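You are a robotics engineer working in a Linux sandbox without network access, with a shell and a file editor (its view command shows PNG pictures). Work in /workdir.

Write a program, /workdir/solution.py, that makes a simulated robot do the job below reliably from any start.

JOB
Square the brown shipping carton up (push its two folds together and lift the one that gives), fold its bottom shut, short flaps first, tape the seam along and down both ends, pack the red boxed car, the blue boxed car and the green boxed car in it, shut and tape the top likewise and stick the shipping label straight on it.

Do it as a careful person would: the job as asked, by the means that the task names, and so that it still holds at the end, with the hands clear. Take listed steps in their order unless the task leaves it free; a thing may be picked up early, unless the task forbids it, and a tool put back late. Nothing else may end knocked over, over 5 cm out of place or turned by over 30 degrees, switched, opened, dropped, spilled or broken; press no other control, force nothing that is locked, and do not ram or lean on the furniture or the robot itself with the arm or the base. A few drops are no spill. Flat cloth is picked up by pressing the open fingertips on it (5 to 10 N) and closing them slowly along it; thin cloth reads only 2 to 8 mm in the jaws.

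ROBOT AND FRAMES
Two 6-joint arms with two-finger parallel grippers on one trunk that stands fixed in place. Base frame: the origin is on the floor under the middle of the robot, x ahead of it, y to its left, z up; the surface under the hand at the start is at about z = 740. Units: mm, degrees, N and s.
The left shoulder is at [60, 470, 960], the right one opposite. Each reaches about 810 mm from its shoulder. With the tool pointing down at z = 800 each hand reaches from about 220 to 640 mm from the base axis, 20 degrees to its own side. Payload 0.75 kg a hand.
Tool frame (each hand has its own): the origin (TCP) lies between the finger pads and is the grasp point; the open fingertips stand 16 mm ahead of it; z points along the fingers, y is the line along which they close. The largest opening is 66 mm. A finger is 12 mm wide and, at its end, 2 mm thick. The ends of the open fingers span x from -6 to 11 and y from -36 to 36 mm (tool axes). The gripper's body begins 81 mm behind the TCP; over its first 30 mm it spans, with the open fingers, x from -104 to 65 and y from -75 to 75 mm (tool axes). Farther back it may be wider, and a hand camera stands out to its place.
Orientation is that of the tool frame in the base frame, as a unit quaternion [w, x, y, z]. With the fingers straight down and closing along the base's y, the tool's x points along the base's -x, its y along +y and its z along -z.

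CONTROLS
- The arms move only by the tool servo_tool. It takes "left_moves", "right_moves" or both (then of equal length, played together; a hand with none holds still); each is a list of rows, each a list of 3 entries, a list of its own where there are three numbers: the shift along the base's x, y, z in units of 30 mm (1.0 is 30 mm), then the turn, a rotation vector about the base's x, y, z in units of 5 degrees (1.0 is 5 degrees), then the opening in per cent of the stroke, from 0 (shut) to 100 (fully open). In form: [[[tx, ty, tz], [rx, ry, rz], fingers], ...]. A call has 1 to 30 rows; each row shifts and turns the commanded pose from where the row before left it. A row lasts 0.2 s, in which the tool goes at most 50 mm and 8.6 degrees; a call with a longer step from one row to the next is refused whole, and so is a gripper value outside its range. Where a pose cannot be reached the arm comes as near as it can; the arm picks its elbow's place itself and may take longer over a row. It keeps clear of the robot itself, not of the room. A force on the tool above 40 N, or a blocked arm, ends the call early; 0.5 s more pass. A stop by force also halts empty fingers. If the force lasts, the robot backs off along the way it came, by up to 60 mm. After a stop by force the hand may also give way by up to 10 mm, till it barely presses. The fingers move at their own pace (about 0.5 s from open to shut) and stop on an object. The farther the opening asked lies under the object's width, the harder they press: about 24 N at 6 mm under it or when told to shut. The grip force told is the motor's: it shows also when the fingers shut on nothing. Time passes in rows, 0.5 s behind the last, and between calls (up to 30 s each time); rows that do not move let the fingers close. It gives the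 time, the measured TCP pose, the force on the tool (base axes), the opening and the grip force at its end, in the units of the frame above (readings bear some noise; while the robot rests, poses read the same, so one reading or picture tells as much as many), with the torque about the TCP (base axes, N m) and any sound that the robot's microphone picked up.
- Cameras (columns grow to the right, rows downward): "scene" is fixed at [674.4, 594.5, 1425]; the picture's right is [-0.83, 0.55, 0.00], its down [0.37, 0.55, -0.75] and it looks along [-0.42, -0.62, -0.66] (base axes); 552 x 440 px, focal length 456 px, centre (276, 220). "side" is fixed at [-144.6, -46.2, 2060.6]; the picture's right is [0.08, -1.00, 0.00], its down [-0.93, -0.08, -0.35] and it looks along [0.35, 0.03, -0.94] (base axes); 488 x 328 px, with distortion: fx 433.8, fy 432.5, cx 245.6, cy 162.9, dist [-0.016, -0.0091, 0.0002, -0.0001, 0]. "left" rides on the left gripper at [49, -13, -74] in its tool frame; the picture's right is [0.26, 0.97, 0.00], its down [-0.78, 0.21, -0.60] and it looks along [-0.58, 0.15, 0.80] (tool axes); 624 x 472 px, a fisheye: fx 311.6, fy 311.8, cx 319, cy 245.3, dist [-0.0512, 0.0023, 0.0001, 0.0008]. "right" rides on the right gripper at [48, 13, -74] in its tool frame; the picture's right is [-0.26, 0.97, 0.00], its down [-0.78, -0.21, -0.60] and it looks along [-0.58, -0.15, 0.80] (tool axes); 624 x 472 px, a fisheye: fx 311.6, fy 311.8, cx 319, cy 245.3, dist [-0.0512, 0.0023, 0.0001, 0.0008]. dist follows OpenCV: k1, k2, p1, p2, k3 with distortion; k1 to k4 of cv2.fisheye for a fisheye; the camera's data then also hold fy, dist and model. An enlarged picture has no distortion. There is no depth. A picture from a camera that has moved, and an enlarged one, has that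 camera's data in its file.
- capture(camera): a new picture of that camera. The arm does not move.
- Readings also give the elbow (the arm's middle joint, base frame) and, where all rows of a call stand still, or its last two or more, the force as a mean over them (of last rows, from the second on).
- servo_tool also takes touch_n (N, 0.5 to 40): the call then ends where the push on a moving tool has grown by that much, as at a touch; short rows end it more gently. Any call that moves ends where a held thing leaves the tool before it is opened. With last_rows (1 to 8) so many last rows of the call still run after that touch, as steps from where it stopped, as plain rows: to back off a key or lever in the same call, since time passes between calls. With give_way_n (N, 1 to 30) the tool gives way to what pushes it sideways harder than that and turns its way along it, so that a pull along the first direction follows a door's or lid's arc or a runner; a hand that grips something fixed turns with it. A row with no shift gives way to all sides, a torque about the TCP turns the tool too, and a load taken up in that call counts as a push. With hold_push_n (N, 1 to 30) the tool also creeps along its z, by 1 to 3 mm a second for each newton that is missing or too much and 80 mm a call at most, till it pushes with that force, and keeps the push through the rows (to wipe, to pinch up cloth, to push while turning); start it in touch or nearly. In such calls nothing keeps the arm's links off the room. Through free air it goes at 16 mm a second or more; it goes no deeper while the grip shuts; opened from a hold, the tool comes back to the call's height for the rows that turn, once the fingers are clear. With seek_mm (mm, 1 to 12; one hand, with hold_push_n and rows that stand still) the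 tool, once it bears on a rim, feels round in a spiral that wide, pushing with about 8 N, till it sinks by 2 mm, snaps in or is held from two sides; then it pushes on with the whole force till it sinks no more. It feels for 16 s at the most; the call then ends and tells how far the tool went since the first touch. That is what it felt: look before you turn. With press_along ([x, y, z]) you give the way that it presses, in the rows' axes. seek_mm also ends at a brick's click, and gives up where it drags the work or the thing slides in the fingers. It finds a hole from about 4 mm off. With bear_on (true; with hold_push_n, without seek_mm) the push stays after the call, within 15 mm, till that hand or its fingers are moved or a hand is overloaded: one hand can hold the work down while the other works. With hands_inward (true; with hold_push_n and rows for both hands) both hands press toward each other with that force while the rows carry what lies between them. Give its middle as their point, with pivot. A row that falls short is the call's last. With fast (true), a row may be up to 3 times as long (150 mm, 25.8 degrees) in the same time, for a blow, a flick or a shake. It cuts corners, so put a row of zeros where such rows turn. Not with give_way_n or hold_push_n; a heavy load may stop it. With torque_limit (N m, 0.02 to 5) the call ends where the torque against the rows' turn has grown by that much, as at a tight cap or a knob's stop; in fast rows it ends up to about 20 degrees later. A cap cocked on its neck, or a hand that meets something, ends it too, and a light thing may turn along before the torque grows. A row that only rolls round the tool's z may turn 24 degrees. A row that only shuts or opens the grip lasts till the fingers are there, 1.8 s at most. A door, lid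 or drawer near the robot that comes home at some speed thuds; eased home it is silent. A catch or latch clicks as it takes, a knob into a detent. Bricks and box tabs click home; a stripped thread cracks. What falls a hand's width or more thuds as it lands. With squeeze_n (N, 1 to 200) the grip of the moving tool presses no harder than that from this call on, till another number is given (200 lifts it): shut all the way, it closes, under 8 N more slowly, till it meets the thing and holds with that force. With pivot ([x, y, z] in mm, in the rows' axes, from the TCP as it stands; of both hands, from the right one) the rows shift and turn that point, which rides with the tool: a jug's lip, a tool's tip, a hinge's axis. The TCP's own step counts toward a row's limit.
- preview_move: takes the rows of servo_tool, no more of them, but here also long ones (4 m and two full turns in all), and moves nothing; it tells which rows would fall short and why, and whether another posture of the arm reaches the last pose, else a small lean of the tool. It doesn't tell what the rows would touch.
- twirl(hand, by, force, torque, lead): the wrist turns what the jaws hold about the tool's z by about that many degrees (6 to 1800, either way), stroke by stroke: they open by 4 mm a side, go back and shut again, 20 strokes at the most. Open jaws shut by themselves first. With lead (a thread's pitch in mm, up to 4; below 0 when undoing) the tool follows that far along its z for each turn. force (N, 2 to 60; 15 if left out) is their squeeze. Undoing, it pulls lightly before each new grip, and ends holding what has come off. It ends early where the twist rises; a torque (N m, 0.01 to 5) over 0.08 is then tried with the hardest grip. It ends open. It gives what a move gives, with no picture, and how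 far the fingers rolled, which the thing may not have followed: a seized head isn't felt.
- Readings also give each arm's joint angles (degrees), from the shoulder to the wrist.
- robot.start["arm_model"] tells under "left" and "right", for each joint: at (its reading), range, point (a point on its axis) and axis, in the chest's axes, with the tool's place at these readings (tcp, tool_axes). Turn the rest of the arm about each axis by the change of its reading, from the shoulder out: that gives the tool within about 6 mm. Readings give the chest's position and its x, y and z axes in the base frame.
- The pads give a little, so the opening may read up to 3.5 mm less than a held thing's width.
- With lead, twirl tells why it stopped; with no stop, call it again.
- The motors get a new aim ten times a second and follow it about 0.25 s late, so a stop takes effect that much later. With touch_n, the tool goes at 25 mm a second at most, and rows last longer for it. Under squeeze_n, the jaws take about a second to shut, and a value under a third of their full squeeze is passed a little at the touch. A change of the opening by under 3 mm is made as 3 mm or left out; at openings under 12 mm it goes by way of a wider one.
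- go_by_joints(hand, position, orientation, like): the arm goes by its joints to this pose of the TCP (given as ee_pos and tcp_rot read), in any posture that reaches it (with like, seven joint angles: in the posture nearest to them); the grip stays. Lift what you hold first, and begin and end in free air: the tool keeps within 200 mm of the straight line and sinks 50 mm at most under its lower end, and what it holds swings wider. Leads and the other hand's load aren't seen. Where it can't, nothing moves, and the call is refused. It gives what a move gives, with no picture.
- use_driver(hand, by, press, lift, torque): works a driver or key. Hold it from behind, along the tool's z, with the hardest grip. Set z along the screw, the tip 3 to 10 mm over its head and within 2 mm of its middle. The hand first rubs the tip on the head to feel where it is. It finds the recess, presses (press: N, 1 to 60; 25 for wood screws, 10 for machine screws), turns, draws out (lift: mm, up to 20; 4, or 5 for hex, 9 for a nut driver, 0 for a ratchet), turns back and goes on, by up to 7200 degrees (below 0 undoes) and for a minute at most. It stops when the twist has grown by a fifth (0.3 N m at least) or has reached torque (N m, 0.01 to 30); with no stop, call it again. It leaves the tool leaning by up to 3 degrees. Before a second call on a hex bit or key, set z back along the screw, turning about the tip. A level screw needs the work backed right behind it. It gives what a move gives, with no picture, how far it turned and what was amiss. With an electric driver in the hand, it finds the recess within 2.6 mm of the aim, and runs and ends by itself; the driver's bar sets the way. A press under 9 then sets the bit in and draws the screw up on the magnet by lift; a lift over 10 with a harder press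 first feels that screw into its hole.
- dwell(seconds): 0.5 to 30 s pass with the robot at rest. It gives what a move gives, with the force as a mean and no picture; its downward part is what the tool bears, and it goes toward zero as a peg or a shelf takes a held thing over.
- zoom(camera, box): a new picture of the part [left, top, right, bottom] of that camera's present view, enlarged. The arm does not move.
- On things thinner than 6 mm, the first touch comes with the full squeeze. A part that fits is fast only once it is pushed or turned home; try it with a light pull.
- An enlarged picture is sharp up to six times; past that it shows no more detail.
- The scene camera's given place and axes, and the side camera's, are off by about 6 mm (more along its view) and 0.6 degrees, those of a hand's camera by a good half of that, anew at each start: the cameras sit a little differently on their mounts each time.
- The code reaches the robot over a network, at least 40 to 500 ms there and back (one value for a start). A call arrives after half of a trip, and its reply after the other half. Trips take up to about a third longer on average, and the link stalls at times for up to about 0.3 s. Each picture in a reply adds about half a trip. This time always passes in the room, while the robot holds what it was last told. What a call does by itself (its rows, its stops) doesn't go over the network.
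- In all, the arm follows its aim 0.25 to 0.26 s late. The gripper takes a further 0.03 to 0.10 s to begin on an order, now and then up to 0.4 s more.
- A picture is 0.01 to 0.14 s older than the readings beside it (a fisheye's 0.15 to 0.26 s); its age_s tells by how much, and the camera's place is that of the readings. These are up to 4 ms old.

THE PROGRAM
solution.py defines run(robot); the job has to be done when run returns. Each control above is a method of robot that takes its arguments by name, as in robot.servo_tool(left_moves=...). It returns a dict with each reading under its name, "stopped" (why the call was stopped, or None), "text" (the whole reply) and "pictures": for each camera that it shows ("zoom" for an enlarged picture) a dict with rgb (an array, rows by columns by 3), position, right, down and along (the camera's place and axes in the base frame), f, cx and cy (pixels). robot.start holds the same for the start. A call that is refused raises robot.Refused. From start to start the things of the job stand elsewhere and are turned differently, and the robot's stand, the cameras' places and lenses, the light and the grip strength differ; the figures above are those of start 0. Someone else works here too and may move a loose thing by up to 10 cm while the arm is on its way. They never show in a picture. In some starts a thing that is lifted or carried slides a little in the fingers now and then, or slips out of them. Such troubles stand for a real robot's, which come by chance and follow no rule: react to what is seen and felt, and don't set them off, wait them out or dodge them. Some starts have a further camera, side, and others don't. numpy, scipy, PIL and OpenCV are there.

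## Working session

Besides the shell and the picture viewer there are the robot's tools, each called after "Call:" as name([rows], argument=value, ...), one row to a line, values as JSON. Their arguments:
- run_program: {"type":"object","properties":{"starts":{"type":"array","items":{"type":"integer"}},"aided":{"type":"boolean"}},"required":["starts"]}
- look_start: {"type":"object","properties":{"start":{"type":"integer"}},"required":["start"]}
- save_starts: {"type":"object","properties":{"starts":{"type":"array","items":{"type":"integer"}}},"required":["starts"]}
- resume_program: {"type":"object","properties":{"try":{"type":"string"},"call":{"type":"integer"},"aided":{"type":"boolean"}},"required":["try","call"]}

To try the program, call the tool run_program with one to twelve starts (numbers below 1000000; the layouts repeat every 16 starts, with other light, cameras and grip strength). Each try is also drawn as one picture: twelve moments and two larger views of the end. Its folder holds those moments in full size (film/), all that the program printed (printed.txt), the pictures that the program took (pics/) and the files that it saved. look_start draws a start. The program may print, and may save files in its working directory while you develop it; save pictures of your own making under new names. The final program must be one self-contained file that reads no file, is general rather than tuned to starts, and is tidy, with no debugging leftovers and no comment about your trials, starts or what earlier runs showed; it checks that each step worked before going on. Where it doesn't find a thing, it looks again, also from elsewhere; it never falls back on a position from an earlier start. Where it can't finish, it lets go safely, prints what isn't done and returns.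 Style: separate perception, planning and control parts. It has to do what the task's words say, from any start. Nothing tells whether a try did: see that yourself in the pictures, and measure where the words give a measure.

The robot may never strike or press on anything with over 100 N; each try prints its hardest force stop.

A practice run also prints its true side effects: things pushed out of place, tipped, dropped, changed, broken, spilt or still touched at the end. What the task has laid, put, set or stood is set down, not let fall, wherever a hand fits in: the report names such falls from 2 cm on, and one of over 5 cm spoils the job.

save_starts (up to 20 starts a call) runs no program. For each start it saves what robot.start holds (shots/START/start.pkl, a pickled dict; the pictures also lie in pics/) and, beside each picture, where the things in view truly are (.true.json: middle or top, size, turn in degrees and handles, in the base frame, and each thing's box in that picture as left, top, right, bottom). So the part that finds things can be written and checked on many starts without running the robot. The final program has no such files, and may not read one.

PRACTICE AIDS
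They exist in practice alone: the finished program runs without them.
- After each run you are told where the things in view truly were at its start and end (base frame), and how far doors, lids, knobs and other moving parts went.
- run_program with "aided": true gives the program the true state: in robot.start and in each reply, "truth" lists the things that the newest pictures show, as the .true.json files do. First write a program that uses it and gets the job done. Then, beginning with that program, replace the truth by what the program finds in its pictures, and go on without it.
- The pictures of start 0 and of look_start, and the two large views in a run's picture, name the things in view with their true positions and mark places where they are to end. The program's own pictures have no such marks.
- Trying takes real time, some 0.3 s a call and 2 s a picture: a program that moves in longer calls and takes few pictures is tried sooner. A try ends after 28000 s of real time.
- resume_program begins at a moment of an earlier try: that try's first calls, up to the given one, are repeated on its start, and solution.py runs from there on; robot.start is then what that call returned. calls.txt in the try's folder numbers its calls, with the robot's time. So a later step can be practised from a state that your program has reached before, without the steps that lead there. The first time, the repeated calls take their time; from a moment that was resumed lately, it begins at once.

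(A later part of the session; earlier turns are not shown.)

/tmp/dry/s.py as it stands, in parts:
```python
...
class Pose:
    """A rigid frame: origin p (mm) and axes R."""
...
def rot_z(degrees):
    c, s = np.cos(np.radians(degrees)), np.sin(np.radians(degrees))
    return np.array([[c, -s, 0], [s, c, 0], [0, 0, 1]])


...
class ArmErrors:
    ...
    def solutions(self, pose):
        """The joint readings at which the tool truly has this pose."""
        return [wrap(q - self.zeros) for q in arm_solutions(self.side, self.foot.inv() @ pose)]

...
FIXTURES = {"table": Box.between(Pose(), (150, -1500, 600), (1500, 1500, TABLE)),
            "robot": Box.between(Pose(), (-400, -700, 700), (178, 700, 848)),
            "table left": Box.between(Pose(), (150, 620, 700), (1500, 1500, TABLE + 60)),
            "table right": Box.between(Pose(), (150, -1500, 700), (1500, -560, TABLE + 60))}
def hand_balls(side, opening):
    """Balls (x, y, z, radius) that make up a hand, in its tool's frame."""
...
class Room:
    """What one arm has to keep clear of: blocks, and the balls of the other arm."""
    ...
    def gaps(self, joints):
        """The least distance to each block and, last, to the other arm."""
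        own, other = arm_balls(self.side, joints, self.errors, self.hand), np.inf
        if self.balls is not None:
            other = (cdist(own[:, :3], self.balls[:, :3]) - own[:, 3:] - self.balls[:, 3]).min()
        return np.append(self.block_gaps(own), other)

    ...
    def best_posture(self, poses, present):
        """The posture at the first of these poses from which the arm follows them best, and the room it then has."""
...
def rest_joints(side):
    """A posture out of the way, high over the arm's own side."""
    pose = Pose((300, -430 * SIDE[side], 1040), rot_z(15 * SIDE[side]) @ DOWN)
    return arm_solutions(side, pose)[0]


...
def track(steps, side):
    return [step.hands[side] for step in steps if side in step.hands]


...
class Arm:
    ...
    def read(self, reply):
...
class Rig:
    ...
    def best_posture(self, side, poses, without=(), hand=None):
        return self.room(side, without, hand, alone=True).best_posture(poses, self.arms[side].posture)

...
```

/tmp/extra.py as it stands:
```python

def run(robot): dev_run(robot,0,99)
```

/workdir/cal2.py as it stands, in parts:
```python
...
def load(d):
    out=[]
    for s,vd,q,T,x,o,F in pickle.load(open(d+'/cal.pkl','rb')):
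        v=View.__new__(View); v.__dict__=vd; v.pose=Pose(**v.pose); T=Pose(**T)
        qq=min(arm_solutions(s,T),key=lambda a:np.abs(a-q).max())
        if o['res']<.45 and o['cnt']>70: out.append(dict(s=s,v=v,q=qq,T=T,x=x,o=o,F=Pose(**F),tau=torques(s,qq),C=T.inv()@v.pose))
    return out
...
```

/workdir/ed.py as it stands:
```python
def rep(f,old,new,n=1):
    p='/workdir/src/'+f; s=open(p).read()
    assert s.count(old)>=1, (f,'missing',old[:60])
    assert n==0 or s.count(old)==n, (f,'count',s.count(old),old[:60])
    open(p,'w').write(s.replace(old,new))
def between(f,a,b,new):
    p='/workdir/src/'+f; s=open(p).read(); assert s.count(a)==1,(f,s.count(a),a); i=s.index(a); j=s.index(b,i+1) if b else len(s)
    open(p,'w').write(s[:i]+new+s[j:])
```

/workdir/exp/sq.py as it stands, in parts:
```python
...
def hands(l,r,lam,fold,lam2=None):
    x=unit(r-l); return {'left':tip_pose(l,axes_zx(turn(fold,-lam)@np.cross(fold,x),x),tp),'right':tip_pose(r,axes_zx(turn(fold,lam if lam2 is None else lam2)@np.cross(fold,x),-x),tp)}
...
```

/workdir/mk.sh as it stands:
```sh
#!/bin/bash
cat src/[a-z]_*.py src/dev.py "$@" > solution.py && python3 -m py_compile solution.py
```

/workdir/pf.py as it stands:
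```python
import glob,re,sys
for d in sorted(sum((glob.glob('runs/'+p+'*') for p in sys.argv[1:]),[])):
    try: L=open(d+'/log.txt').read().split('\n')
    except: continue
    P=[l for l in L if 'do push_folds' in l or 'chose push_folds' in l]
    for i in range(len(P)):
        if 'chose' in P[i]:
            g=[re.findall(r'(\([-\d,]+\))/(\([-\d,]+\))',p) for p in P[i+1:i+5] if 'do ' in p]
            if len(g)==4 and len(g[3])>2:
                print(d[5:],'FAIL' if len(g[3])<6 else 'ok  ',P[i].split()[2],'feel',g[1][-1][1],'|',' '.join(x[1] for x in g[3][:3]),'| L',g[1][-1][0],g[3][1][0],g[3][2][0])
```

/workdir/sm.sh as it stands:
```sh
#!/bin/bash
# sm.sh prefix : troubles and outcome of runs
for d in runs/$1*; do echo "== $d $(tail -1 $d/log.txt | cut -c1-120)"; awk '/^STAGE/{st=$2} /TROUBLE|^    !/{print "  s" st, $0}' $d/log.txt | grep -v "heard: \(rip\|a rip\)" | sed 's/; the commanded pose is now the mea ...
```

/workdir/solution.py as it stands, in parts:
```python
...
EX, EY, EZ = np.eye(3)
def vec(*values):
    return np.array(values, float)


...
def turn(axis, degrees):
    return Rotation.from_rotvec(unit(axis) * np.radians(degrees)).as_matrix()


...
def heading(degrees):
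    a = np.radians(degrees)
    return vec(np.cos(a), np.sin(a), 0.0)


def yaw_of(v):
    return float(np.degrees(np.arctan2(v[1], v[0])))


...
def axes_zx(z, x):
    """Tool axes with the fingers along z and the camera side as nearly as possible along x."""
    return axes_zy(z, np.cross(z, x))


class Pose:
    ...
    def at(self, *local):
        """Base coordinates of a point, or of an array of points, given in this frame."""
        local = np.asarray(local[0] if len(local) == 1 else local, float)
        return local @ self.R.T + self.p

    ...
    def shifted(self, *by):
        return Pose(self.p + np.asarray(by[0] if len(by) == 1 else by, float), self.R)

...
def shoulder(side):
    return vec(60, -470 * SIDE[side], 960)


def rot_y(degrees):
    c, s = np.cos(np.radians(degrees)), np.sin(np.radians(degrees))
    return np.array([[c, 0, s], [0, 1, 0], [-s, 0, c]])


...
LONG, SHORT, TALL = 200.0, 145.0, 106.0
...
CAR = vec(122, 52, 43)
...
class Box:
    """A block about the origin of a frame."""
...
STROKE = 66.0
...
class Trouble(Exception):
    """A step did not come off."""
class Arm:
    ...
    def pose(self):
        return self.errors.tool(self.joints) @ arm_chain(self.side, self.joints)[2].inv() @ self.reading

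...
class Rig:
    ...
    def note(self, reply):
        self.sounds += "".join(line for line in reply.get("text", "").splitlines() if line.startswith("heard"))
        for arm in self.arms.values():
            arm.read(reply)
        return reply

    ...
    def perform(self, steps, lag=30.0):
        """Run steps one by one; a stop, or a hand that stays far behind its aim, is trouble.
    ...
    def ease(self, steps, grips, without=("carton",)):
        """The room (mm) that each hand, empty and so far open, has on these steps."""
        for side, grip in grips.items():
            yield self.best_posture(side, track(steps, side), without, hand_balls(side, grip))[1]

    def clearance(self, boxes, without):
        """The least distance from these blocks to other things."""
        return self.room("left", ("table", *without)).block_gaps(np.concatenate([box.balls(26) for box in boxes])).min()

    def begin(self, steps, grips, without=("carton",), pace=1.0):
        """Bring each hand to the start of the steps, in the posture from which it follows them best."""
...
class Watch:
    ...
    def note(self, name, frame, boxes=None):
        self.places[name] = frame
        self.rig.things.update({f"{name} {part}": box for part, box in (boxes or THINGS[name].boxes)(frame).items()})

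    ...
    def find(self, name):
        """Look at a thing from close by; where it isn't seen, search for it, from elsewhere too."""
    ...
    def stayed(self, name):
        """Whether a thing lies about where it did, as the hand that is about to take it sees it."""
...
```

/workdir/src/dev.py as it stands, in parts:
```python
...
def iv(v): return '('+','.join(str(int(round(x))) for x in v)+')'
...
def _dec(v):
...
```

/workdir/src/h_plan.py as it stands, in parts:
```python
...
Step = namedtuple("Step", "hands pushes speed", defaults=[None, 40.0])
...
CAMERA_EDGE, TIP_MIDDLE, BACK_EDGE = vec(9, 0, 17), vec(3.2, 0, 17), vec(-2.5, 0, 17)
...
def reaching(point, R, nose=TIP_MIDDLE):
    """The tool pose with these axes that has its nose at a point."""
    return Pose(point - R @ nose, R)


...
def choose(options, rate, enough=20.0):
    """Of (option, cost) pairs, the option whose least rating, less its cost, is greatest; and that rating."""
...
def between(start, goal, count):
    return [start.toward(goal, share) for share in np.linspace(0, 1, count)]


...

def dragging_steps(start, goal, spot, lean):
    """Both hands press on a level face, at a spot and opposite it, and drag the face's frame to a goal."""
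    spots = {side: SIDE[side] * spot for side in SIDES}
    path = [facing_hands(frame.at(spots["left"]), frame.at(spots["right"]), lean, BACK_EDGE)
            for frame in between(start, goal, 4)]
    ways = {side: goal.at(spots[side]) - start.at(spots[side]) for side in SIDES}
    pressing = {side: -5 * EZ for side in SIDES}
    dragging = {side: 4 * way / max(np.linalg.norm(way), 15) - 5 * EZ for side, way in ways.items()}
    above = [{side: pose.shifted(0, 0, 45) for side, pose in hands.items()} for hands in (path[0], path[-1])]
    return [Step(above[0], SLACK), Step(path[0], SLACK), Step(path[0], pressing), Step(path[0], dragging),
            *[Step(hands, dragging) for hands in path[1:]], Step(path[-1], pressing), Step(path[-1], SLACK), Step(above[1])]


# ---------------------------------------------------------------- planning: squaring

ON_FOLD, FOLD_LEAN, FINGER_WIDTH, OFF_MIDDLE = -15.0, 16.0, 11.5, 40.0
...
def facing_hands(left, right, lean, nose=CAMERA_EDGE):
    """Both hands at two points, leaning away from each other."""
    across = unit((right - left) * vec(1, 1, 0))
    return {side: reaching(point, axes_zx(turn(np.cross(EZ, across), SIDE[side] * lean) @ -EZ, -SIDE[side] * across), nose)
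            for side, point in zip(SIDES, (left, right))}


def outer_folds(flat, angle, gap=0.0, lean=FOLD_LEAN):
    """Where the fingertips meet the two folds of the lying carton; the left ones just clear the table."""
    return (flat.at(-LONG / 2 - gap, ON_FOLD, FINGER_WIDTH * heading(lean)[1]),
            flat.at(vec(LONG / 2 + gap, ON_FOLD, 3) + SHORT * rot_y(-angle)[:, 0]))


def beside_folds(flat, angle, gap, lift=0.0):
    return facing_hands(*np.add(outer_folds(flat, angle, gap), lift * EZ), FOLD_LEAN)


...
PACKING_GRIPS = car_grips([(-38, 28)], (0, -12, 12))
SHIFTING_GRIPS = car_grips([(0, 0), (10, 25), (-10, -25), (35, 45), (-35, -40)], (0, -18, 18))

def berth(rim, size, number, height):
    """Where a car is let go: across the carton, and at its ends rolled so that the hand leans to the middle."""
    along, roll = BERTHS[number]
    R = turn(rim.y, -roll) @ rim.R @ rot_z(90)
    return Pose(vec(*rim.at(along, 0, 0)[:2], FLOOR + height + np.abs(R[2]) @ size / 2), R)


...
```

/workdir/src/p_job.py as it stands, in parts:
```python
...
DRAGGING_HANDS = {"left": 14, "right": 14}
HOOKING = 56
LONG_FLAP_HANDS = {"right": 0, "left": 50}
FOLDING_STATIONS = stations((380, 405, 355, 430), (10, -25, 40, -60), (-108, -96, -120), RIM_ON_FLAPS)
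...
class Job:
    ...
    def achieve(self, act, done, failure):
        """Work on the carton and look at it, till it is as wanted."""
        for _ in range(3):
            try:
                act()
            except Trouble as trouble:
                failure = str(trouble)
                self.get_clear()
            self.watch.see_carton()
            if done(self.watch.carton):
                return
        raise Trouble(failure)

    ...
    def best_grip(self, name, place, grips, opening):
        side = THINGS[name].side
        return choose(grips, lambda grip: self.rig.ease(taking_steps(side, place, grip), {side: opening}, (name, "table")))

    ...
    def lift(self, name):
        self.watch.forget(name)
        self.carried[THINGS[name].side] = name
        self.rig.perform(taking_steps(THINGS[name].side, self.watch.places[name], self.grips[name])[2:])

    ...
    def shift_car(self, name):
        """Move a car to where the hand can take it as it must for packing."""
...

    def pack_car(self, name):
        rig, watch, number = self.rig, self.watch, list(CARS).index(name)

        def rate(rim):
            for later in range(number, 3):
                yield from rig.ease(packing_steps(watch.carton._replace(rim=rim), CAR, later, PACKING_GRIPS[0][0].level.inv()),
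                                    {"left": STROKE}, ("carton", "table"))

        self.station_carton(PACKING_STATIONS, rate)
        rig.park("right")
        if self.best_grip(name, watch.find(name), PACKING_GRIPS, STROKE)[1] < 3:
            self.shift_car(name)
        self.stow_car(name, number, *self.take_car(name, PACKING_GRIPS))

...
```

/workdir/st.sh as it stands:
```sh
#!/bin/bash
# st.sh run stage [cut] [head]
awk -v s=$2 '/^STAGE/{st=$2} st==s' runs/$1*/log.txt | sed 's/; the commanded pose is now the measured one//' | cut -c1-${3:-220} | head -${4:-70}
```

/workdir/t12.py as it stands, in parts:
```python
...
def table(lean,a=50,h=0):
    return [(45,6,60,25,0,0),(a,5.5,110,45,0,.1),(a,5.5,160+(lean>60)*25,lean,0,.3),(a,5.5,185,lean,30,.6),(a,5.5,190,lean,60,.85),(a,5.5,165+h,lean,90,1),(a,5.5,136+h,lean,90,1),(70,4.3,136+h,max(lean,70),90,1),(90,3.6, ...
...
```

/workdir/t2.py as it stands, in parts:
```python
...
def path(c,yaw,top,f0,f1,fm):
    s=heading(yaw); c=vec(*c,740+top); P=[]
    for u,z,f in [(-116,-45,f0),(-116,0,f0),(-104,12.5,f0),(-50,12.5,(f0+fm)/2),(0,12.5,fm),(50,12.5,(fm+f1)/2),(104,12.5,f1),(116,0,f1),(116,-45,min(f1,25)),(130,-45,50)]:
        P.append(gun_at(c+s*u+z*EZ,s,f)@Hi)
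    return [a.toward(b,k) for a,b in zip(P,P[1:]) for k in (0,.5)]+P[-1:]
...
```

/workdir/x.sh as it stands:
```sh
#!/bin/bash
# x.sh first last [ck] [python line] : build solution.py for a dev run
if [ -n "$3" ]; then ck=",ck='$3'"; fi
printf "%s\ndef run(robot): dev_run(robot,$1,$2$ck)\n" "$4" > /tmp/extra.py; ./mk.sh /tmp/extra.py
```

```bash
cd /workdir && cat > /tmp/e.py <<'EOF'
import sys; sys.path.insert(0,'/workdir')
from ed import *
f='h_plan.py'
between(f,'def dragging_steps(','# ---------------------------------------------------------------- planning: squaring','''def pressing_along(path):
    """The hands come down, press, drag what lies under them along a path, and lift."""
    ways = {side: path[-1][side].at(BACK_EDGE) - pose.at(BACK_EDGE) for side, pose in path[0].items()}
    slack, pressing = ({side: force * EZ for side in ways} for force in (0, -5))
    dragging = {side: 4 * way / max(np.linalg.norm(way), 15) - 5 * EZ for side, way in ways.items()}
    above = [{side: pose.shifted(0, 0, 45) for side, pose in hands.items()} for hands in (path[0], path[-1])]
    return [Step(above[0], slack), Step(path[0], slack), Step(path[0], pressing), *[Step(hands, dragging) for hands in path],
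            Step(path[-1], pressing), Step(path[-1], slack), Step(above[1])]


def dragging_steps(start, goal, spot, lean):
    """Both hands press on a level face, at a spot and opposite it, and drag the face's frame to a goal."""
    return pressing_along([facing_hands(frame.at(-spot), frame.at(spot), lean, BACK_EDGE) for frame in between(start, goal, 4)])


''')
between(f,'def outer_folds(','def beside_folds','''def outer_folds(flat, angle, gap=0.0, lean=FOLD_LEAN):
    """Where the fingertips meet the two folds of the lying carton, from below but clear of the table."""
    folds = vec(-LONG / 2 - gap, ON_FOLD, 0), vec(LONG / 2 + gap, ON_FOLD, 0.5) + SHORT * rot_y(-angle)[:, 0]
    return [flat.at(x, y, max(z, FINGER_WIDTH * heading(tilt)[1])) for (x, y, z), tilt in zip(folds, (lean, FOLD_LEAN))]


''')
rep(f,'''def berth(rim''','''def pulling_steps(start, goal, lean):
    """The left hand, leaning away from its shoulder, presses on a car and drags it to a goal."""
    outward = heading(yaw_of(start.p - shoulder("left")))
    R = axes_zx(turn(np.cross(EZ, outward), -lean) @ -EZ, outward)
    return pressing_along([{"left": reaching(frame.at(0, 0, CAR[2] / 2) + 5 * outward, R, BACK_EDGE)}
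                           for frame in between(start, goal, 4)])


def berth(rim''')
f='p_job.py'
rep(f,'''    def pack_car(self, name):''','''    def pull_car(self, name):
        """Drag a car that the fingers can't get round to where they can."""
        rig, here = self.rig, self.watch.places[name]

        def rate(way):
            yield 8 + rig.clearance([Box(frame, CAR) for frame in between(here, way[0], 4)[1:]], (name,))
            yield from rig.ease(pulling_steps(here, *way), PULLING_HAND, (name,))
            yield self.best_grip(name, way[0], SHIFTING_GRIPS, STROKE)[1]

        way, _ = choose([((here.shifted(mm * heading(bearing)), lean), mm / 25 + lean / 15)
                         for mm in (60, 100, 140) for bearing in range(0, 360, 30) for lean in (15, 35, 48, 57)], rate, 12)
        if way is None:
            raise Trouble(f"the {name} is out of reach")
        rig.left.nose = BACK_EDGE
        rig.begin(pulling_steps(here, *way), PULLING_HAND, (name,))
        if self.watch.stayed(name):
            rig.perform(pulling_steps(self.watch.places[name], *way), lag=40)
            self.watch.note(name, way[0])

    def pack_car(self, name):''')
rep(f,'''        if self.best_grip(name, watch.find(name), PACKING_GRIPS, STROKE)[1] < 3:
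            self.shift_car(name)
''','''        for _ in range(3):
            if self.best_grip(name, watch.find(name), PACKING_GRIPS, STROKE)[1] >= 3:
                break
            if self.best_grip(name, watch.places[name], SHIFTING_GRIPS, STROKE)[1] >= 0:
                self.shift_car(name)
            else:
                self.pull_car(name)
''')
rep(f,'''HOOKING = 56
''','''PULLING_HAND = {"left": 24}
HOOKING = 56
''')
EOF
python3 /tmp/e.py; grep -n "^CAR\b\|^CAR =" src/*.py; grep STAGE runs/117_start74/log.txt | cut -c1-80;  grep "STAGE 2" runs/117_start7[15]/log.txt; ./x.sh 9 9 117_start74; grep -c . solution.py; grep -h "shift_car" runs/11*/log.txt | cut -c1-100 | head
```

```text
src/d_shape.py:153:CAR = vec(122, 52, 43)
STAGE 0 finding the things call 0 clock 0.0 cpu 2
STAGE 1 making room call 58 clock 145.1 cpu 41
STAGE 2 squaring the carton up call 69 clock 163.5 cpu 48
STAGE 3 folding the bottom's short flaps call 174 clock 372.9 cpu 71
STAGE 4 folding the bottom's long flaps call 198 clock 422.3 cpu 75
STAGE 5 taping the bottom call 240 clock 528.4 cpu 95
STAGE 6 turning the carton over call 317 clock 683.7 cpu 103
STAGE 7 packing the red car call 390 clock 831.4 cpu 117
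STAGE 8 packing the blue car call 435 clock 917.2 cpu 126
STAGE 9 packing the green car call 463 clock 968.4 cpu 130
runs/117_start71/log.txt:STAGE 2 squaring the carton up call 69 clock 159.4 cpu 48
runs/117_start75/log.txt:STAGE 2 squaring the carton up call 70 clock 164.4 cpu 46
2465
  chose shift_car (300,370,762)77 20
  chose shift_car (570,280,762)37 20
  chose shift_car (435,370,762)96 20
  chose shift_car (570,190,762)80 20
  chose shift_car (300,415,762)78 20
  TROUBLE 476 the green car is out of reach @ pack:2626 pack_car:2670 shift_car:2654 take_car:2636 r
  TROUBLE 484 the green car is out of reach @ pack:2626 pack_car:2670 shift_car:2654 take_car:2636 r
  TROUBLE 492 the green car is out of reach @ pack:2626 pack_car:2670 shift_car:2654 take_car:2636 r
  TROUBLE 500 the green car is out of reach @ pack:2626 pack_car:2670 shift_car:2654 take_car:2636 r
  TROUBLE 508 the green car is out of reach @ pack:2626 pack_car:2670 shift_car:2654 take_car:2636 r
```

Call:
resume_program(try="runs/117_start74", call=463, aided=true)

```text
start 74: the program ran to its end; ended at 1096 s after 52 calls; force stops 0; side effects: none; picture: runs/118_start74/film.png
truly, at the start (base frame, mm): brown shipping carton middle [382.0, 57.0, 742.0], turned -90.0 degrees; red boxed car middle [361.0, 307.0, 761.0], turned 109.0 degrees; brown shipping carton inside top [335.0, 57.0, 816.0], turned -90.0 degrees; blue boxed car middle [472.0, 301.0, 761.0], turned -92.0 degrees; green boxed car middle [662.0, 250.0, 761.0], turned -142.0 degrees; shipping label middle [531.0, -282.0, 815.0], turned -99.0 degrees; brown shipping carton back wall middle [381.0, -88.0, 751.0], turned to 178.0 degrees (shut 90.0, open 0.0); brown shipping carton back bottom flap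 middle [291.0, -87.0, 751.0], turned to 0.0 degrees (shut 90.0, open 0.0); brown shipping carton back top flap middle [471.0, -88.0, 751.0], turned to 0.0 degrees (shut 90.0, open 0.0); brown shipping carton front bottom flap middle [292.0, 57.0, 742.0], turned to 0.0 degrees (shut 90.0, open 0.0); brown shipping carton left wall middle [382.0, 85.0, 748.0], turned to 2.0 degrees (shut 90.0, open 0.0); brown shipping carton left bottom flap middle [296.0, 85.0, 748.0], turned to 0.0 degrees (shut 90.0, open 0.0); brown shipping carton front top flap middle [472.0, 57.0, 742.0], turned to 0.0 degrees (shut 90.0, open 0.0); brown shipping carton left top flap middle [468.0, 84.0, 748.0], turned to 0.0 degrees (shut 90.0, open 0.0); label feeder middle [557.0, -286.0, 777.0], turned -99.0 degrees; red tape gun middle [358.0, -366.0, 769.0], turned -70.0 degrees
truly, at the end (base frame, mm): brown shipping carton middle [340.0, 39.0, 795.0], turned 64.0 degrees; red boxed car middle [439.0, 67.0, 769.0], turned 150.0 degrees; brown shipping carton inside top [407.0, 6.0, 748.0], turned 64.0 degrees; blue boxed car middle [385.0, -57.0, 769.0], turned -20.0 degrees; green boxed car middle [754.0, 232.0, 761.0], turned -145.0 degrees; shipping label middle [531.0, -282.0, 815.0], turned -99.0 degrees; brown shipping carton right top flap middle [452.0, 99.0, 881.0], turned to 0.0 degrees (shut 90.0, open 0.0); brown shipping carton front top flap middle [329.0, 44.0, 883.0], turned to -19.6 degrees (shut 90.0, open 0.0); brown shipping carton back top flap middle [487.0, -30.0, 882.0], turned to -21.2 degrees (shut 90.0, open 0.0); brown shipping carton left top flap middle [363.0, -85.0, 881.0], turned to 0.1 degrees (shut 90.0, open 0.0); brown shipping carton right wall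 middle [452.0, 99.0, 795.0], turned to 89.3 degrees (shut 90.0, open 0.0); brown shipping carton back wall middle [475.0, -24.0, 795.0], turned to 90.7 degrees (shut 90.0, open 0.0); brown shipping carton left wall middle [363.0, -85.0, 795.0], turned to 89.3 degrees (shut 90.0, open 0.0); brown shipping carton right bottom flap middle [436.0, 65.0, 746.0], turned to 89.7 degrees (shut 90.0, open 0.0); brown shipping carton front bottom flap middle [373.0, 23.0, 742.0], turned to 90.0 degrees (shut 90.0, open 0.0); brown shipping carton back bottom flap middle [441.0, -8.0, 742.0], turned to 89.9 degrees (shut 90.0, open 0.0)
truly, parts that move: brown shipping carton back wall turns from 90 (shut) to 0 (open) degrees: 178 at the start, 45 to 178 on the way, 90.7 at the end; brown shipping carton back bottom flap turns from 90 (shut) to 0 (open) degrees: 0 at the start, -1.1 to 90.3 on the way, 89.9 at the end; brown shipping carton back top flap turns from 90 (shut) to 0 (open) degrees: 0 at the start, -47.4 to 2.2 on the way, -21.2 at the end; brown shipping carton front bottom flap turns from 90 (shut) to 0 (open) degrees: 0 at the start, 0 to 90.3 on the way, 90 at the end; brown shipping carton left wall turns from 90 (shut) to 0 (open) degrees: 2 at the start, 2 to 135 on the way, 89.3 at the end; brown shipping carton left bottom flap turns from 90 (shut) to 0 (open) degrees: 0 at the start, -10.7 to 134.5 on the way, 89.7 at the end; brown shipping carton front top flap turns from 90 (shut) to 0 (open) degrees: 0 at the start, -44.5 to 3.4 on the way, -19.6 at the end; brown shipping carton left top flap turns from 90 (shut) to 0 (open) degrees: 0 at the start, 0 to 0.1 on the way, 0.1 at the end
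```

```bash
cd /workdir && ./st.sh 118 9 200 30; cat > /tmp/t.py <<'EOF'
import glob,pickle
SRC=''.join(open(f).read() for f in sorted(glob.glob('/workdir/src/[a-z]_*.py')))+open('/workdir/src/dev.py').read()
exec(SRC)
n,d=pickle.load(open('/workdir/runs/117_start74/stage9.pkl','rb')); d=_dec(d)
E=d['arms']['left']['errors']; here=Pose((745,237,761.5),rot_z(35))
boxes={**FIXTURES,**{k:v for k,v in d['things'].items() if not k.startswith('green')}}
room=Room('left',E,hand_balls('left',24),boxes)
for lean in (15,35,48,57,62):
    P=track(pulling_steps(here,here.shifted(100*heading(165)),lean),'left')
    print(lean,room.best_posture(P,rest_joints('left'))[1],[ (iv(q),room.names[room.gaps(q)[:-1].argmin()],round(room.gaps(q).min())) for p in P[:2] for q in E.solutions(p)[:1]])
EOF
python3 /tmp/t.py
```

```text
STAGE 9 packing the green car call 463 clock 968.4 cpu 2
  chose best_place (406,11,848)-114 20
  fit find green 0466l (654,255,762)37 d [ 0.5 -2.6 -0.3] a0.79 err(-3,1,0) -1 tilt0
  chose best_grip None -inf
  rated best_grip G(-33,0,19)(-5,0,-9) -inf
  rated best_grip G(33,0,19)(5,0,-9) -inf
  fit stayed green 0471l (747,366,762)-6 d [ 93.7 111.  -43. ] a0.00 err(-1,130,0) -41 tilt0
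  fit find green 0473l (748,220,762)3 d [ 94.9 -34.6 -34.2] a0.18 err(0,-16,0) -32 tilt0
  spot green (725,210,762)160
  fit find green 0473l (747,222,762)-175 d [22.3 12.  24.9] a0.16 err(-1,-14,0) -30 tilt0
  fit find green 0473l,0475l (746,237,762)35 d [ 92.9 -17.2  -2.4] a0.71 err(-2,2,0) -0 tilt0
  fit find green 0473l,0475l,0477l (746,237,762)35 d [-0.6 -0.2 -0.1] a0.68 err(-2,2,0) -0 tilt0
  chose best_grip None -inf
  rated best_grip G(-3,0,20)(0,0,-10) -inf
  rated best_grip G(3,0,20)(0,0,-10) -inf
  TROUBLE 477 the green car is out of reach @ pack:2637 pack_car:2703 shift_car:2665 take_car:2647 reach_for:2183
  vote in_carton card 0483l -0.07
  vote in_carton green 0483l -1.00
  chose best_place (406,11,848)-114 20
  fit find green 0485l (745,237,762)34 d [-1.1  0.1 -0.3] a0.47 err(-3,2,0) -0 tilt0
  spot green (740,235,762)30
  fit find green 0485l (745,237,762)34 d [4.6 2.  4.4] a0.46 err(-3,1,0) -0 tilt0
  chose best_grip None -inf
  rated best_grip G(-33,0,19)(-5,0,-9) -inf
  rated best_grip G(33,0,19)(5,0,-9) -inf
  chose best_grip None -inf
  rated best_grip G(-3,0,20)(0,0,-10) -inf
  rated best_grip G(3,0,20)(0,0,-10) -inf
  chose pull_car None -inf
  rated pull_car [(805,237,762)34 15] 32 -inf
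15 -inf []
35 -inf []
48 -inf [('(18,57,51,3,21,179)', 'leaflet board', 45), ('(18,62,51,4,16,179)', 'table', 39)]
57 -inf [('(18,55,62,5,4,178)', 'leaflet board', 47), ('(18,60,60,8,0,174)', 'table', 15)]
62 -inf [('(18,55,65,179,0,3)', 'table', 47), ('(18,60,64,-179,4,1)', 'table', 2)]
```

```bash
cd /workdir && cat > /tmp/e.py <<'EOF'
import sys; sys.path.insert(0,'/workdir')
from ed import *
f='h_plan.py'
between(f,'def pulling_steps(','def berth(rim','''def pulling_steps(start, goal, lean):
    """The left hand, pointing away from its shoulder, presses on a car and drags it to a goal, rising as it comes."""
    outward = heading(yaw_of(start.p - shoulder("left")))
    near = min(0.0, (goal.p - start.p) @ outward)
    return pressing_along([{"left": reaching(frame.at(0, 0, CAR[2] / 2) + 5 * outward, R, CAMERA_EDGE)}
                           for frame, dip in zip(between(start, goal, 4), np.linspace(lean, max(10, lean + near / 4), 4))
                           for R in [axes_zx(turn(np.cross(EZ, outward), -dip) @ -EZ, -outward)]])


''')
rep(f,'path[-1][side].at(BACK_EDGE) - pose.at(BACK_EDGE)','path[-1][side].at(TIP_MIDDLE) - pose.at(TIP_MIDDLE)')
f='p_job.py'
rep(f,'rig.left.nose = BACK_EDGE','rig.left.nose = CAMERA_EDGE')
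rep(f,'for lean in (15, 35, 48, 57)]','for lean in (15, 30, 42, 50, 57)]')
EOF
python3 /tmp/e.py; cat > /tmp/t.py <<'EOF'
import glob,pickle
SRC=''.join(open(f).read() for f in sorted(glob.glob('/workdir/src/[a-z]_*.py')))+open('/workdir/src/dev.py').read()
exec(SRC)
n,d=pickle.load(open('/workdir/runs/117_start74/stage9.pkl','rb')); d=_dec(d)
E=d['arms']['left']['errors']
boxes={**FIXTURES,**{k:v for k,v in d['things'].items() if not k.startswith('green')}}
room=Room('left',E,hand_balls('left',24),boxes)
for x in (700,745,765,785,800):
  here=Pose((x,237,761.5),rot_z(35))
  print(x,round(np.linalg.norm((here.p-shoulder('left'))[:2])),[(lean,round(max(-99,room.best_posture(track(pulling_steps(here,here.shifted(100*heading(165)),lean),'left'),rest_joints('left'))[1]))) for lean in (15,30,42,50,57,62)])
EOF
python3 /tmp/t.py
```

```text
700 681 [(15, -99), (30, 14), (42, 26), (50, -99), (57, -99), (62, -99)]
745 724 [(15, -99), (30, -99), (42, 5), (50, 15), (57, -99), (62, -99)]
765 743 [(15, -99), (30, -99), (42, -99), (50, -99), (57, -99), (62, -99)]
785 762 [(15, -99), (30, -99), (42, -99), (50, -99), (57, -99), (62, -99)]
800 776 [(15, -99), (30, -99), (42, -99), (50, -99), (57, -99), (62, -99)]
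```

```bash
cd /workdir && cat > /tmp/e.py <<'EOF'
import sys; sys.path.insert(0,'/workdir')
from ed import *
f='h_plan.py'
rep(f,'def pulling_steps(start, goal, lean):','def pulling_steps(start, goal, lean, slant):')
rep(f,'heading(yaw_of(start.p - shoulder("left")))','heading(yaw_of(start.p - shoulder("left")) + slant)')
rep(f,'+ 5 * outward, R, CAMERA_EDGE)',', R, CAMERA_EDGE)')
rep(f,'CAR[2] / 2) , R','CAR[2] / 2), R')
rep(f,'def berth(rim','''PULLS = [((lean, slant), lean / 15 + abs(slant) / 10) for lean in (15, 30, 42, 51, 60) for slant in (0, 22, -22)]


def berth(rim''')
f='p_job.py'
between(f,'        way, _ = choose([((here.shifted(mm','        if way is None:\n            raise Trouble(f"the {name} is out of reach")\n        rig.left.nose','''        way, _ = choose([((here.shifted(mm * heading(bearing)), *pull), mm / 25 + cost)
                         for mm in (60, 100, 140) for bearing in range(0, 360, 30) for pull, cost in PULLS], rate, 12)
''')
EOF
python3 /tmp/e.py; sed -i 's/^  print(x,round.*/  print(x,round(np.linalg.norm((here.p-shoulder("left"))[:2])),[(p,round(s)) for p,c in PULLS for s in [room.best_posture(track(pulling_steps(here,here.shifted(100*heading(165)),*p),"left"),rest_joints("left"))[1]] if s>-50])/' /tmp/t.py; python3 /tmp/t.py
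```

```text
700 681 [((30, 0), 17), ((30, 22), 11), ((30, -22), 11), ((42, 0), 24), ((42, 22), 26), ((42, -22), 26), ((51, 22), 28), ((51, -22), 28), ((60, 22), 27), ((60, -22), 25)]
745 724 [((42, 0), 9), ((51, 0), 10), ((51, 22), 10), ((51, -22), 10), ((60, 22), 12), ((60, -22), 12)]
765 743 [((51, 0), 8)]
785 762 []
800 776 []
```

```bash
cd /workdir && cat > /tmp/e.py <<'EOF'
import sys; sys.path.insert(0,'/workdir')
from ed import *
f='h_plan.py'
between(f,'def pulling_steps(','PULLS =','''def pulling_steps(start, goal, lean, slant):
    """The left hand, pointing away from its shoulder, presses on a car and drags it to a goal, rising as it comes."""
    outward = heading(yaw_of(start.p - shoulder("left")) + slant)
    spot = vec(-42 * start.x @ outward, 0, CAR[2] / 2)
    leans = np.linspace(lean, np.clip(lean + (goal.p - start.p) @ outward / 4, 10, lean), 4)
    return pressing_along([
        {"left": reaching(frame.at(spot), axes_zx(turn(np.cross(outward, EZ), lean) @ -EZ, -outward), CAMERA_EDGE)}
        for frame, lean in zip(between(start, goal, 4), leans)])


''')
EOF
python3 /tmp/e.py; python3 /tmp/t.py; ./x.sh 9 9 117_start74
```

```text
700 681 [((30, 0), 26), ((30, 22), 23), ((30, -22), 15), ((42, 0), 19), ((42, 22), 29), ((42, -22), 29), ((51, 22), 28), ((51, -22), 28), ((60, 22), 28), ((60, -22), 23)]
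745 724 [((42, 0), 18), ((42, 22), 13), ((42, -22), 5), ((51, 22), 13), ((51, -22), 13), ((60, 22), 14), ((60, -22), 15)]
765 743 [((42, 0), 6), ((51, 0), 13), ((51, 22), 9), ((60, 22), 10), ((60, -22), 6)]
785 762 [((51, 0), 5)]
800 776 []
```

Call:
resume_program(try="runs/117_start74", call=463, aided=true)

```text
start 74: the program ran to its end; ended at 1117 s after 79 calls; force stops 0; side effects: none; picture: runs/119_start74/film.png
truly, at the start (base frame, mm): brown shipping carton middle [382.0, 57.0, 742.0], turned -90.0 degrees; red boxed car middle [361.0, 307.0, 761.0], turned 109.0 degrees; brown shipping carton inside top [335.0, 57.0, 816.0], turned -90.0 degrees; blue boxed car middle [472.0, 301.0, 761.0], turned -92.0 degrees; green boxed car middle [662.0, 250.0, 761.0], turned -142.0 degrees; shipping label middle [531.0, -282.0, 815.0], turned -99.0 degrees; brown shipping carton back wall middle [381.0, -88.0, 751.0], turned to 178.0 degrees (shut 90.0, open 0.0); brown shipping carton back bottom flap middle [291.0, -87.0, 751.0], turned to 0.0 degrees (shut 90.0, open 0.0); brown shipping carton back top flap middle [471.0, -88.0, 751.0], turned to 0.0 degrees (shut 90.0, open 0.0); brown shipping carton front bottom flap middle [292.0, 57.0, 742.0], turned to 0.0 degrees (shut 90.0, open 0.0); brown shipping carton left wall middle [382.0, 85.0, 748.0], turned to 2.0 degrees (shut 90.0, open 0.0); brown shipping carton left bottom flap middle [296.0, 85.0, 748.0], turned to 0.0 degrees (shut 90.0, open 0.0); brown shipping carton front top flap middle [472.0, 57.0, 742.0], turned to 0.0 degrees (shut 90.0, open 0.0); brown shipping carton left top flap middle [468.0, 84.0, 748.0], turned to 0.0 degrees (shut 90.0, open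 0.0); label feeder middle [557.0, -286.0, 777.0], turned -99.0 degrees; red tape gun middle [358.0, -366.0, 769.0], turned -70.0 degrees
truly, at the end (base frame, mm): brown shipping carton middle [340.0, 39.0, 795.0], turned 64.0 degrees; red boxed car middle [439.0, 68.0, 769.0], turned 150.0 degrees; brown shipping carton inside top [407.0, 7.0, 748.0], turned 64.0 degrees; blue boxed car middle [385.0, -57.0, 769.0], turned -20.0 degrees; green boxed car middle [412.0, 8.0, 765.0], turned 155.0 degrees; shipping label middle [531.0, -282.0, 815.0], turned -99.0 degrees; brown shipping carton right top flap middle [452.0, 99.0, 881.0], turned to 0.0 degrees (shut 90.0, open 0.0); brown shipping carton front top flap middle [329.0, 44.0, 883.0], turned to -19.6 degrees (shut 90.0, open 0.0); brown shipping carton back top flap middle [487.0, -30.0, 882.0], turned to -21.2 degrees (shut 90.0, open 0.0); brown shipping carton left top flap middle [363.0, -84.0, 881.0], turned to 0.1 degrees (shut 90.0, open 0.0); brown shipping carton right wall middle [452.0, 99.0, 795.0], turned to 89.3 degrees (shut 90.0, open 0.0); brown shipping carton back wall middle [475.0, -24.0, 795.0], turned to 90.7 degrees (shut 90.0, open 0.0); brown shipping carton left wall middle [363.0, -84.0, 795.0], turned to 89.3 degrees (shut 90.0, open 0.0); brown shipping carton right bottom flap middle [436.0, 66.0, 745.0], turned to 89.7 degrees (shut 90.0, open 0.0); brown shipping carton front bottom flap middle [373.0, 23.0, 742.0], turned to 90.0 degrees (shut 90.0, open 0.0); brown shipping carton back bottom flap middle [441.0, -8.0, 742.0], turned to 89.9 degrees (shut 90.0, open 0.0)
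truly, parts that move: brown shipping carton back wall turns from 90 (shut) to 0 (open) degrees: 178 at the start, 90.7 to 178 on the way, 90.7 at the end; brown shipping carton back bottom flap turns from 90 (shut) to 0 (open) degrees: 0 at the start, 0 to 89.9 on the way, 89.9 at the end; brown shipping carton back top flap turns from 90 (shut) to 0 (open) degrees: 0 at the start, -21.2 to 0 on the way, -21.2 at the end; brown shipping carton front bottom flap turns from 90 (shut) to 0 (open) degrees: 0 at the start, 0 to 90 on the way, 90 at the end; brown shipping carton left wall turns from 90 (shut) to 0 (open) degrees: 2 at the start, 2 to 89.3 on the way, 89.3 at the end; brown shipping carton left bottom flap turns from 90 (shut) to 0 (open) degrees: 0 at the start, 0 to 89.7 on the way, 89.7 at the end; brown shipping carton front top flap turns from 90 (shut) to 0 (open) degrees: 0 at the start, -19.6 to 0 on the way, -19.6 at the end; brown shipping carton left top flap turns from 90 (shut) to 0 (open) degrees: 0 at the start, 0 to 0.1 on the way, 0.1 at the end
```

```bash
cd /workdir && ./st.sh 119 9 200 70 | grep -v "rated best_grip" | tail -n +12
```

```text
  TROUBLE 477 the green car is out of reach @ pack:2642 pack_car:2708 shift_car:2670 take_car:2652 reach_for:2188
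  vote in_carton card 0483l -0.07
  vote in_carton green 0483l -1.00
  chose best_place (406,11,848)-114 20
  fit find green 0485l (744,237,762)34 d [-1.2 -0.3 -0.5] a0.45 err(-4,1,0) -0 tilt0
  spot green (745,240,762)30
  fit find green 0485l (745,237,762)35 d [-0.4 -2.7  4.7] a0.46 err(-3,2,0) -0 tilt0
  chose best_grip None -inf
  chose best_grip None -inf
  chose pull_car [(715,289,762)35 42 0] 12
  fit stayed green 0488l (742,238,762)34 d [-3.   0.9 -1.2] a0.47 err(-6,2,0) -1 tilt0
   do pull_car 2691 #498 (0,0,4) (1,1,1) (1,1,1) (1,0,2) (-3,-5,1) (-2,-6,1) (-3,-6,1) (-1,-1,1) (-2,2,-1) (0,1,5)
  fit find green 0500l (720,294,762)35 d [5.2 4.5 0. ] a0.75 err(-3,2,0) -0 tilt0
  chose best_grip None -inf
  fit stayed green 0503l (720,295,762)36 d [0.3 1.  0.9] a0.72 err(-3,3,0) 1 tilt0
   do reach_for 2192 #504 (0,0,-2)
   do reach_for 2194 #508 (0,-1,0)
   grip left 34 56.8 20.7N
   do lift 2205 #510 (1,1,1)
  chose shift_car (570,325,762)35 20
   do set_down 2215 #514 (-2,1,-6)
   do set_down 2223 #516 (1,-1,2)
  fit find green 0518l (569,329,762)35 d [-0.8  4.2  0.4] a0.47 err(-3,1,0) 0 tilt0
  spot green (565,325,762)40
  fit find green 0518l (569,329,762)36 d [ 3.6  4.1 -4.3] a0.44 err(-4,1,0) 1 tilt0
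  fit stayed green 0520l (569,329,762)35 d [-0.2 -0.  -0. ] a0.90 err(-3,1,0) 0 tilt0
   do reach_for 2192 #521 (-2,0,0)
   do reach_for 2194 #525 (1,-2,1)
   grip left 34 50.5 21.2N
   do lift 2205 #529 (1,0,4)
  fit in_hand green 0530l (569,329,858)-145 d [0.  0.5 0.3] a0.84 err(-3,1,-1) 0 tilt0
  fit carton_stayed card 0533r (403,14,848)-116 d [-2.8  3.3 -1.9] a0.75 
   do stow_car 2726 #534 (0,0,0)
  fit in_hand green 0535l (406,11,840)156 d [-0.2  0.6 -0.5] a0.66 err(0,-1,0) 1 tilt0
   do stow_car 2729 #536 (0,0,-1)
   grip left 57.5 57.5 0.1N
   do stow_car 2735 #539 (1,1,2) (1,0,2)
  vote in_carton card 0541l -0.61
  vote in_carton green 0541l -0.95
END call 542 clock 1117.3 cpu 23
```

```bash
cd /workdir && ./x.sh 2 2 117_start75,117_start71
```

```text
(no output)
```

Call:
resume_program(try="runs/117_start75", call=70, aided=true)

```text
start 75: the program ran to its end; ended at 388 s after 112 calls; force stops 0; side effects: none; picture: runs/120_start75/film.png
truly, at the start (base frame, mm): brown shipping carton middle [458.0, 53.0, 742.0], turned -96.0 degrees; red boxed car middle [325.0, 276.0, 761.0], turned -80.0 degrees; brown shipping carton inside top [411.0, 57.0, 816.0], turned -96.0 degrees; blue boxed car middle [458.0, 332.0, 761.0], turned 110.0 degrees; green boxed car middle [686.0, 193.0, 761.0], turned -168.0 degrees; shipping label middle [596.0, -418.0, 815.0], turned -126.0 degrees; brown shipping carton left bottom flap middle [375.0, 89.0, 748.0], turned to 0.0 degrees (shut 90.0, open 0.0); brown shipping carton front bottom flap middle [368.0, 62.0, 742.0], turned to 0.0 degrees (shut 90.0, open 0.0); brown shipping carton left wall middle [461.0, 80.0, 748.0], turned to 2.0 degrees (shut 90.0, open 0.0); brown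 shipping carton left top flap middle [547.0, 72.0, 748.0], turned to 0.0 degrees (shut 90.0, open 0.0); brown shipping carton back bottom flap middle [354.0, -83.0, 751.0], turned to 0.0 degrees (shut 90.0, open 0.0); brown shipping carton front top flap middle [548.0, 44.0, 742.0], turned to 0.0 degrees (shut 90.0, open 0.0); brown shipping carton back wall middle [444.0, -92.0, 751.0], turned to 178.0 degrees (shut 90.0, open 0.0); brown shipping carton back top flap middle [533.0, -100.0, 751.0], turned to 0.0 degrees (shut 90.0, open 0.0)
truly, at the end (base frame, mm): brown shipping carton middle [271.0, -1.0, 866.0], turned -91.0 degrees; red boxed car middle [325.0, 276.0, 761.0], turned -80.0 degrees; brown shipping carton inside top [346.0, -2.0, 914.0], turned -91.0 degrees; blue boxed car middle [458.0, 332.0, 761.0], turned 110.0 degrees; green boxed car middle [686.0, 193.0, 761.0], turned -168.0 degrees; shipping label middle [596.0, -418.0, 815.0], turned -126.0 degrees; brown shipping carton front bottom flap middle [271.0, -1.0, 957.0], turned to 0.1 degrees (shut 90.0, open 0.0); brown shipping carton right bottom flap middle [344.0, -106.0, 953.0], turned to -0.5 degrees (shut 90.0, open 0.0); brown shipping carton left bottom flap middle [348.0, 98.0, 953.0], turned to -1.1 degrees (shut 90.0, open 0.0); brown shipping carton back bottom flap middle [419.0, -7.0, 957.0], turned to 0.9 degrees (shut 90.0, open 0.0); brown shipping carton right wall middle [344.0, -106.0, 866.0], turned to 88.5 degrees (shut 90.0, open 0.0); brown shipping carton left wall middle [348.0, 98.0, 866.0], turned to 88.5 degrees (shut 90.0, open 0.0); brown shipping carton back wall middle [420.0, -7.0, 866.0], turned to 91.5 degrees (shut 90.0, open 0.0); brown shipping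 carton front top flap middle [272.0, -1.0, 776.0], turned to 0.7 degrees (shut 90.0, open 0.0); brown shipping carton right top flap middle [344.0, -106.0, 780.0], turned to 0.0 degrees (shut 90.0, open 0.0); brown shipping carton left top flap middle [348.0, 98.0, 780.0], turned to -0.1 degrees (shut 90.0, open 0.0)
truly, parts that move: brown shipping carton left bottom flap turns from 90 (shut) to 0 (open) degrees: 0 at the start, -12.1 to 0 on the way, -1.1 at the end; brown shipping carton front bottom flap turns from 90 (shut) to 0 (open) degrees: 0 at the start, 0 to 0.1 on the way, 0.1 at the end; brown shipping carton left wall turns from 90 (shut) to 0 (open) degrees: 2 at the start, 2 to 135 on the way, 88.5 at the end; brown shipping carton left top flap turns from 90 (shut) to 0 (open) degrees: 0 at the start, -0.1 to 0 on the way, -0.1 at the end; brown shipping carton back bottom flap turns from 90 (shut) to 0 (open) degrees: 0 at the start, -2.2 to 1 on the way, 0.9 at the end; brown shipping carton front top flap turns from 90 (shut) to 0 (open) degrees: 0 at the start, 0 to 2.5 on the way, 0.7 at the end; brown shipping carton back wall turns from 90 (shut) to 0 (open) degrees: 178 at the start, 45 to 178 on the way, 91.5 at the end; brown shipping carton back top flap turns from 90 (shut) to 0 (open) degrees: 0 at the start, 0 to 0.4 on the way, 0.4 at the end
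```

Call:
resume_program(try="runs/117_start71", call=69, aided=true)

```text
start 71: the program ran to its end; ended at 362 s after 106 calls; force stops 0; side effects: none; picture: runs/121_start71/film.png
truly, at the start (base frame, mm): red boxed car middle [245.0, 134.0, 761.0], turned -101.0 degrees; brown shipping carton inside top [451.0, 59.0, 816.0], turned -98.0 degrees; blue boxed car middle [378.0, 246.0, 761.0], turned -83.0 degrees; green boxed car middle [567.0, 296.0, 761.0], turned 70.0 degrees; shipping label middle [592.0, -358.0, 815.0], turned -96.0 degrees; brown shipping carton back bottom flap middle [387.0, -78.0, 751.0], turned to 0.0 degrees (shut 90.0, open 0.0); brown shipping carton right bottom flap middle [387.0, -106.0, 744.0], turned to -0.0 degrees (shut 90.0, open 0.0); brown shipping carton back wall middle [476.0, -91.0, 751.0], turned to 178.0 degrees (shut 90.0, open 0.0); brown shipping carton front bottom flap middle [408.0, 65.0, 742.0], turned to 0.0 degrees (shut 90.0, open 0.0); brown shipping carton right wall middle [472.0, -119.0, 744.0], turned to 2.0 degrees (shut 90.0, open 0.0); brown shipping carton left bottom flap middle [416.0, 92.0, 748.0], turned to 0.0 degrees (shut 90.0, open 0.0); brown shipping carton left wall middle [501.0, 79.0, 748.0], turned to 2.0 degrees (shut 90.0, open 0.0); brown shipping carton back top flap middle [566.0, -104.0, 751.0], turned to 0.0 degrees (shut 90.0, open 0.0); brown shipping carton right top flap middle [558.0, -131.0, 744.0], turned to -0.0 degrees (shut 90.0, open 0.0); brown shipping carton front top flap middle [587.0, 39.0, 742.0], turned to 0.0 degrees (shut 90.0, open 0.0); brown shipping carton left top flap middle [587.0, 67.0, 748.0], turned to 0.0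 degrees (shut 90.0, open 0.0)
truly, at the end (base frame, mm): brown shipping carton middle [271.0, 5.0, 866.0], turned -94.0 degrees; red boxed car middle [245.0, 134.0, 761.0], turned -101.0 degrees; brown shipping carton inside top [346.0, 0.0, 914.0], turned -94.0 degrees; blue boxed car middle [378.0, 246.0, 761.0], turned -83.0 degrees; green boxed car middle [567.0, 296.0, 761.0], turned 70.0 degrees; shipping label middle [592.0, -358.0, 815.0], turned -96.0 degrees; brown shipping carton front bottom flap middle [271.0, 5.0, 957.0], turned to 0.1 degrees (shut 90.0, open 0.0); brown shipping carton right bottom flap middle [339.0, -102.0, 953.0], turned to -0.5 degrees (shut 90.0, open 0.0); brown shipping carton left bottom flap middle [352.0, 102.0, 953.0], turned to -0.9 degrees (shut 90.0, open 0.0); brown shipping carton back bottom flap middle [419.0, -4.0, 957.0], turned to 1.0 degrees (shut 90.0, open 0.0); brown shipping carton right wall middle [339.0, -102.0, 866.0], turned to 90.0 degrees (shut 90.0, open 0.0); brown shipping carton left wall middle [352.0, 102.0, 866.0], turned to 90.0 degrees (shut 90.0, open 0.0); brown shipping carton back wall middle [420.0, -4.0, 866.0], turned to 90.0 degrees (shut 90.0, open 0.0); brown shipping carton front top flap middle [272.0, 5.0, 776.0], turned to 0.6 degrees (shut 90.0, open 0.0); brown shipping carton right top flap middle [339.0, -101.0, 780.0], turned to -0.0 degrees (shut 90.0, open 0.0); brown shipping carton left top flap middle [352.0, 102.0, 780.0], turned to 0.0 degrees (shut 90.0, open 0.0)
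truly, parts that move: brown shipping carton back bottom flap turns from 90 (shut) to 0 (open) degrees: 0 at the start, -1.2 to 1.1 on the way, 1 at the end; brown shipping carton right bottom flap turns from 90 (shut) to 0 (open) degrees: -0 at the start, -13 to -0 on the way, -0.5 at the end; brown shipping carton back wall turns from 90 (shut) to 0 (open) degrees: 178 at the start, 45 to 178 on the way, 90 at the end; brown shipping carton front bottom flap turns from 90 (shut) to 0 (open) degrees: 0 at the start, 0 to 0.1 on the way, 0.1 at the end; brown shipping carton right wall turns from 90 (shut) to 0 (open) degrees: 2 at the start, 2 to 135 on the way, 90 at the end; brown shipping carton left bottom flap turns from 90 (shut) to 0 (open) degrees: 0 at the start, -11.3 to 0 on the way, -0.9 at the end; brown shipping carton left wall turns from 90 (shut) to 0 (open) degrees: 2 at the start, 2 to 135 on the way, 90 at the end; brown shipping carton back top flap turns from 90 (shut) to 0 (open) degrees: 0 at the start, 0 to 0.9 on the way, 0.2 at the end
```

```bash
cd /workdir && python3 pf.py 120 121; ./sm.sh 12; grep -h "do push_folds 23[45]" runs/12[01]*/log.txt | cut -c1-200
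```

```text
120_start75 ok   (490,55,740)-104 feel (1,2,-2) | (-3,2,0) (-4,-5,-3) (-3,-3,-1) | L (-1,-1,0) (-3,-3,-1) (-3,-2,-1)
121_start71 ok   (474,-8,740)-89 feel (-1,0,0) | (-2,1,-1) (-5,-1,-3) (-5,0,-3) | L (1,-1,0) (-3,1,-1) (-1,2,0)
== runs/120_start75 END call 182 clock 387.9 cpu 24
== runs/121_start71 END call 175 clock 361.9 cpu 20
   do push_folds 2349 #101 (1,2,1)/(-1,-1,-1) (1,1,-1)/(1,1,-1)
   do push_folds 2351 #106 (-1,0,-1)/(1,2,-2) (-1,-1,0)/(1,2,-2)
   do push_folds 2356 #107 (-1,0,-1)/(1,1,1)
   do push_folds 2358 #116 (-2,-7,0)/(-3,2,0) (-3,-3,-1)/(-4,-5,-3) (-3,-2,-1)/(-3,-3,-1) (-3,-1,-1)/(-2,-2,-1) (-3,-1,-1)/(-2,-2,-2) (-3,-1,0)/(-2,-1,-1)
   do push_folds 2349 #95 (0,0,1)/(0,0,0) (0,1,0)/(0,0,-1)
   do push_folds 2351 #100 (2,-1,-1)/(0,-1,-1) (1,-1,0)/(-1,0,0)
   do push_folds 2356 #101 (1,1,-1)/(-1,-1,0)
   do push_folds 2358 #109 (-2,-1,-1)/(-2,1,-1) (-3,1,-1)/(-5,-1,-3) (-1,2,0)/(-5,0,-3) (-1,1,0)/(-3,1,-1) (-1,1,0)/(-4,0,-3) (-1,1,0)/(-3,1,-2)
```

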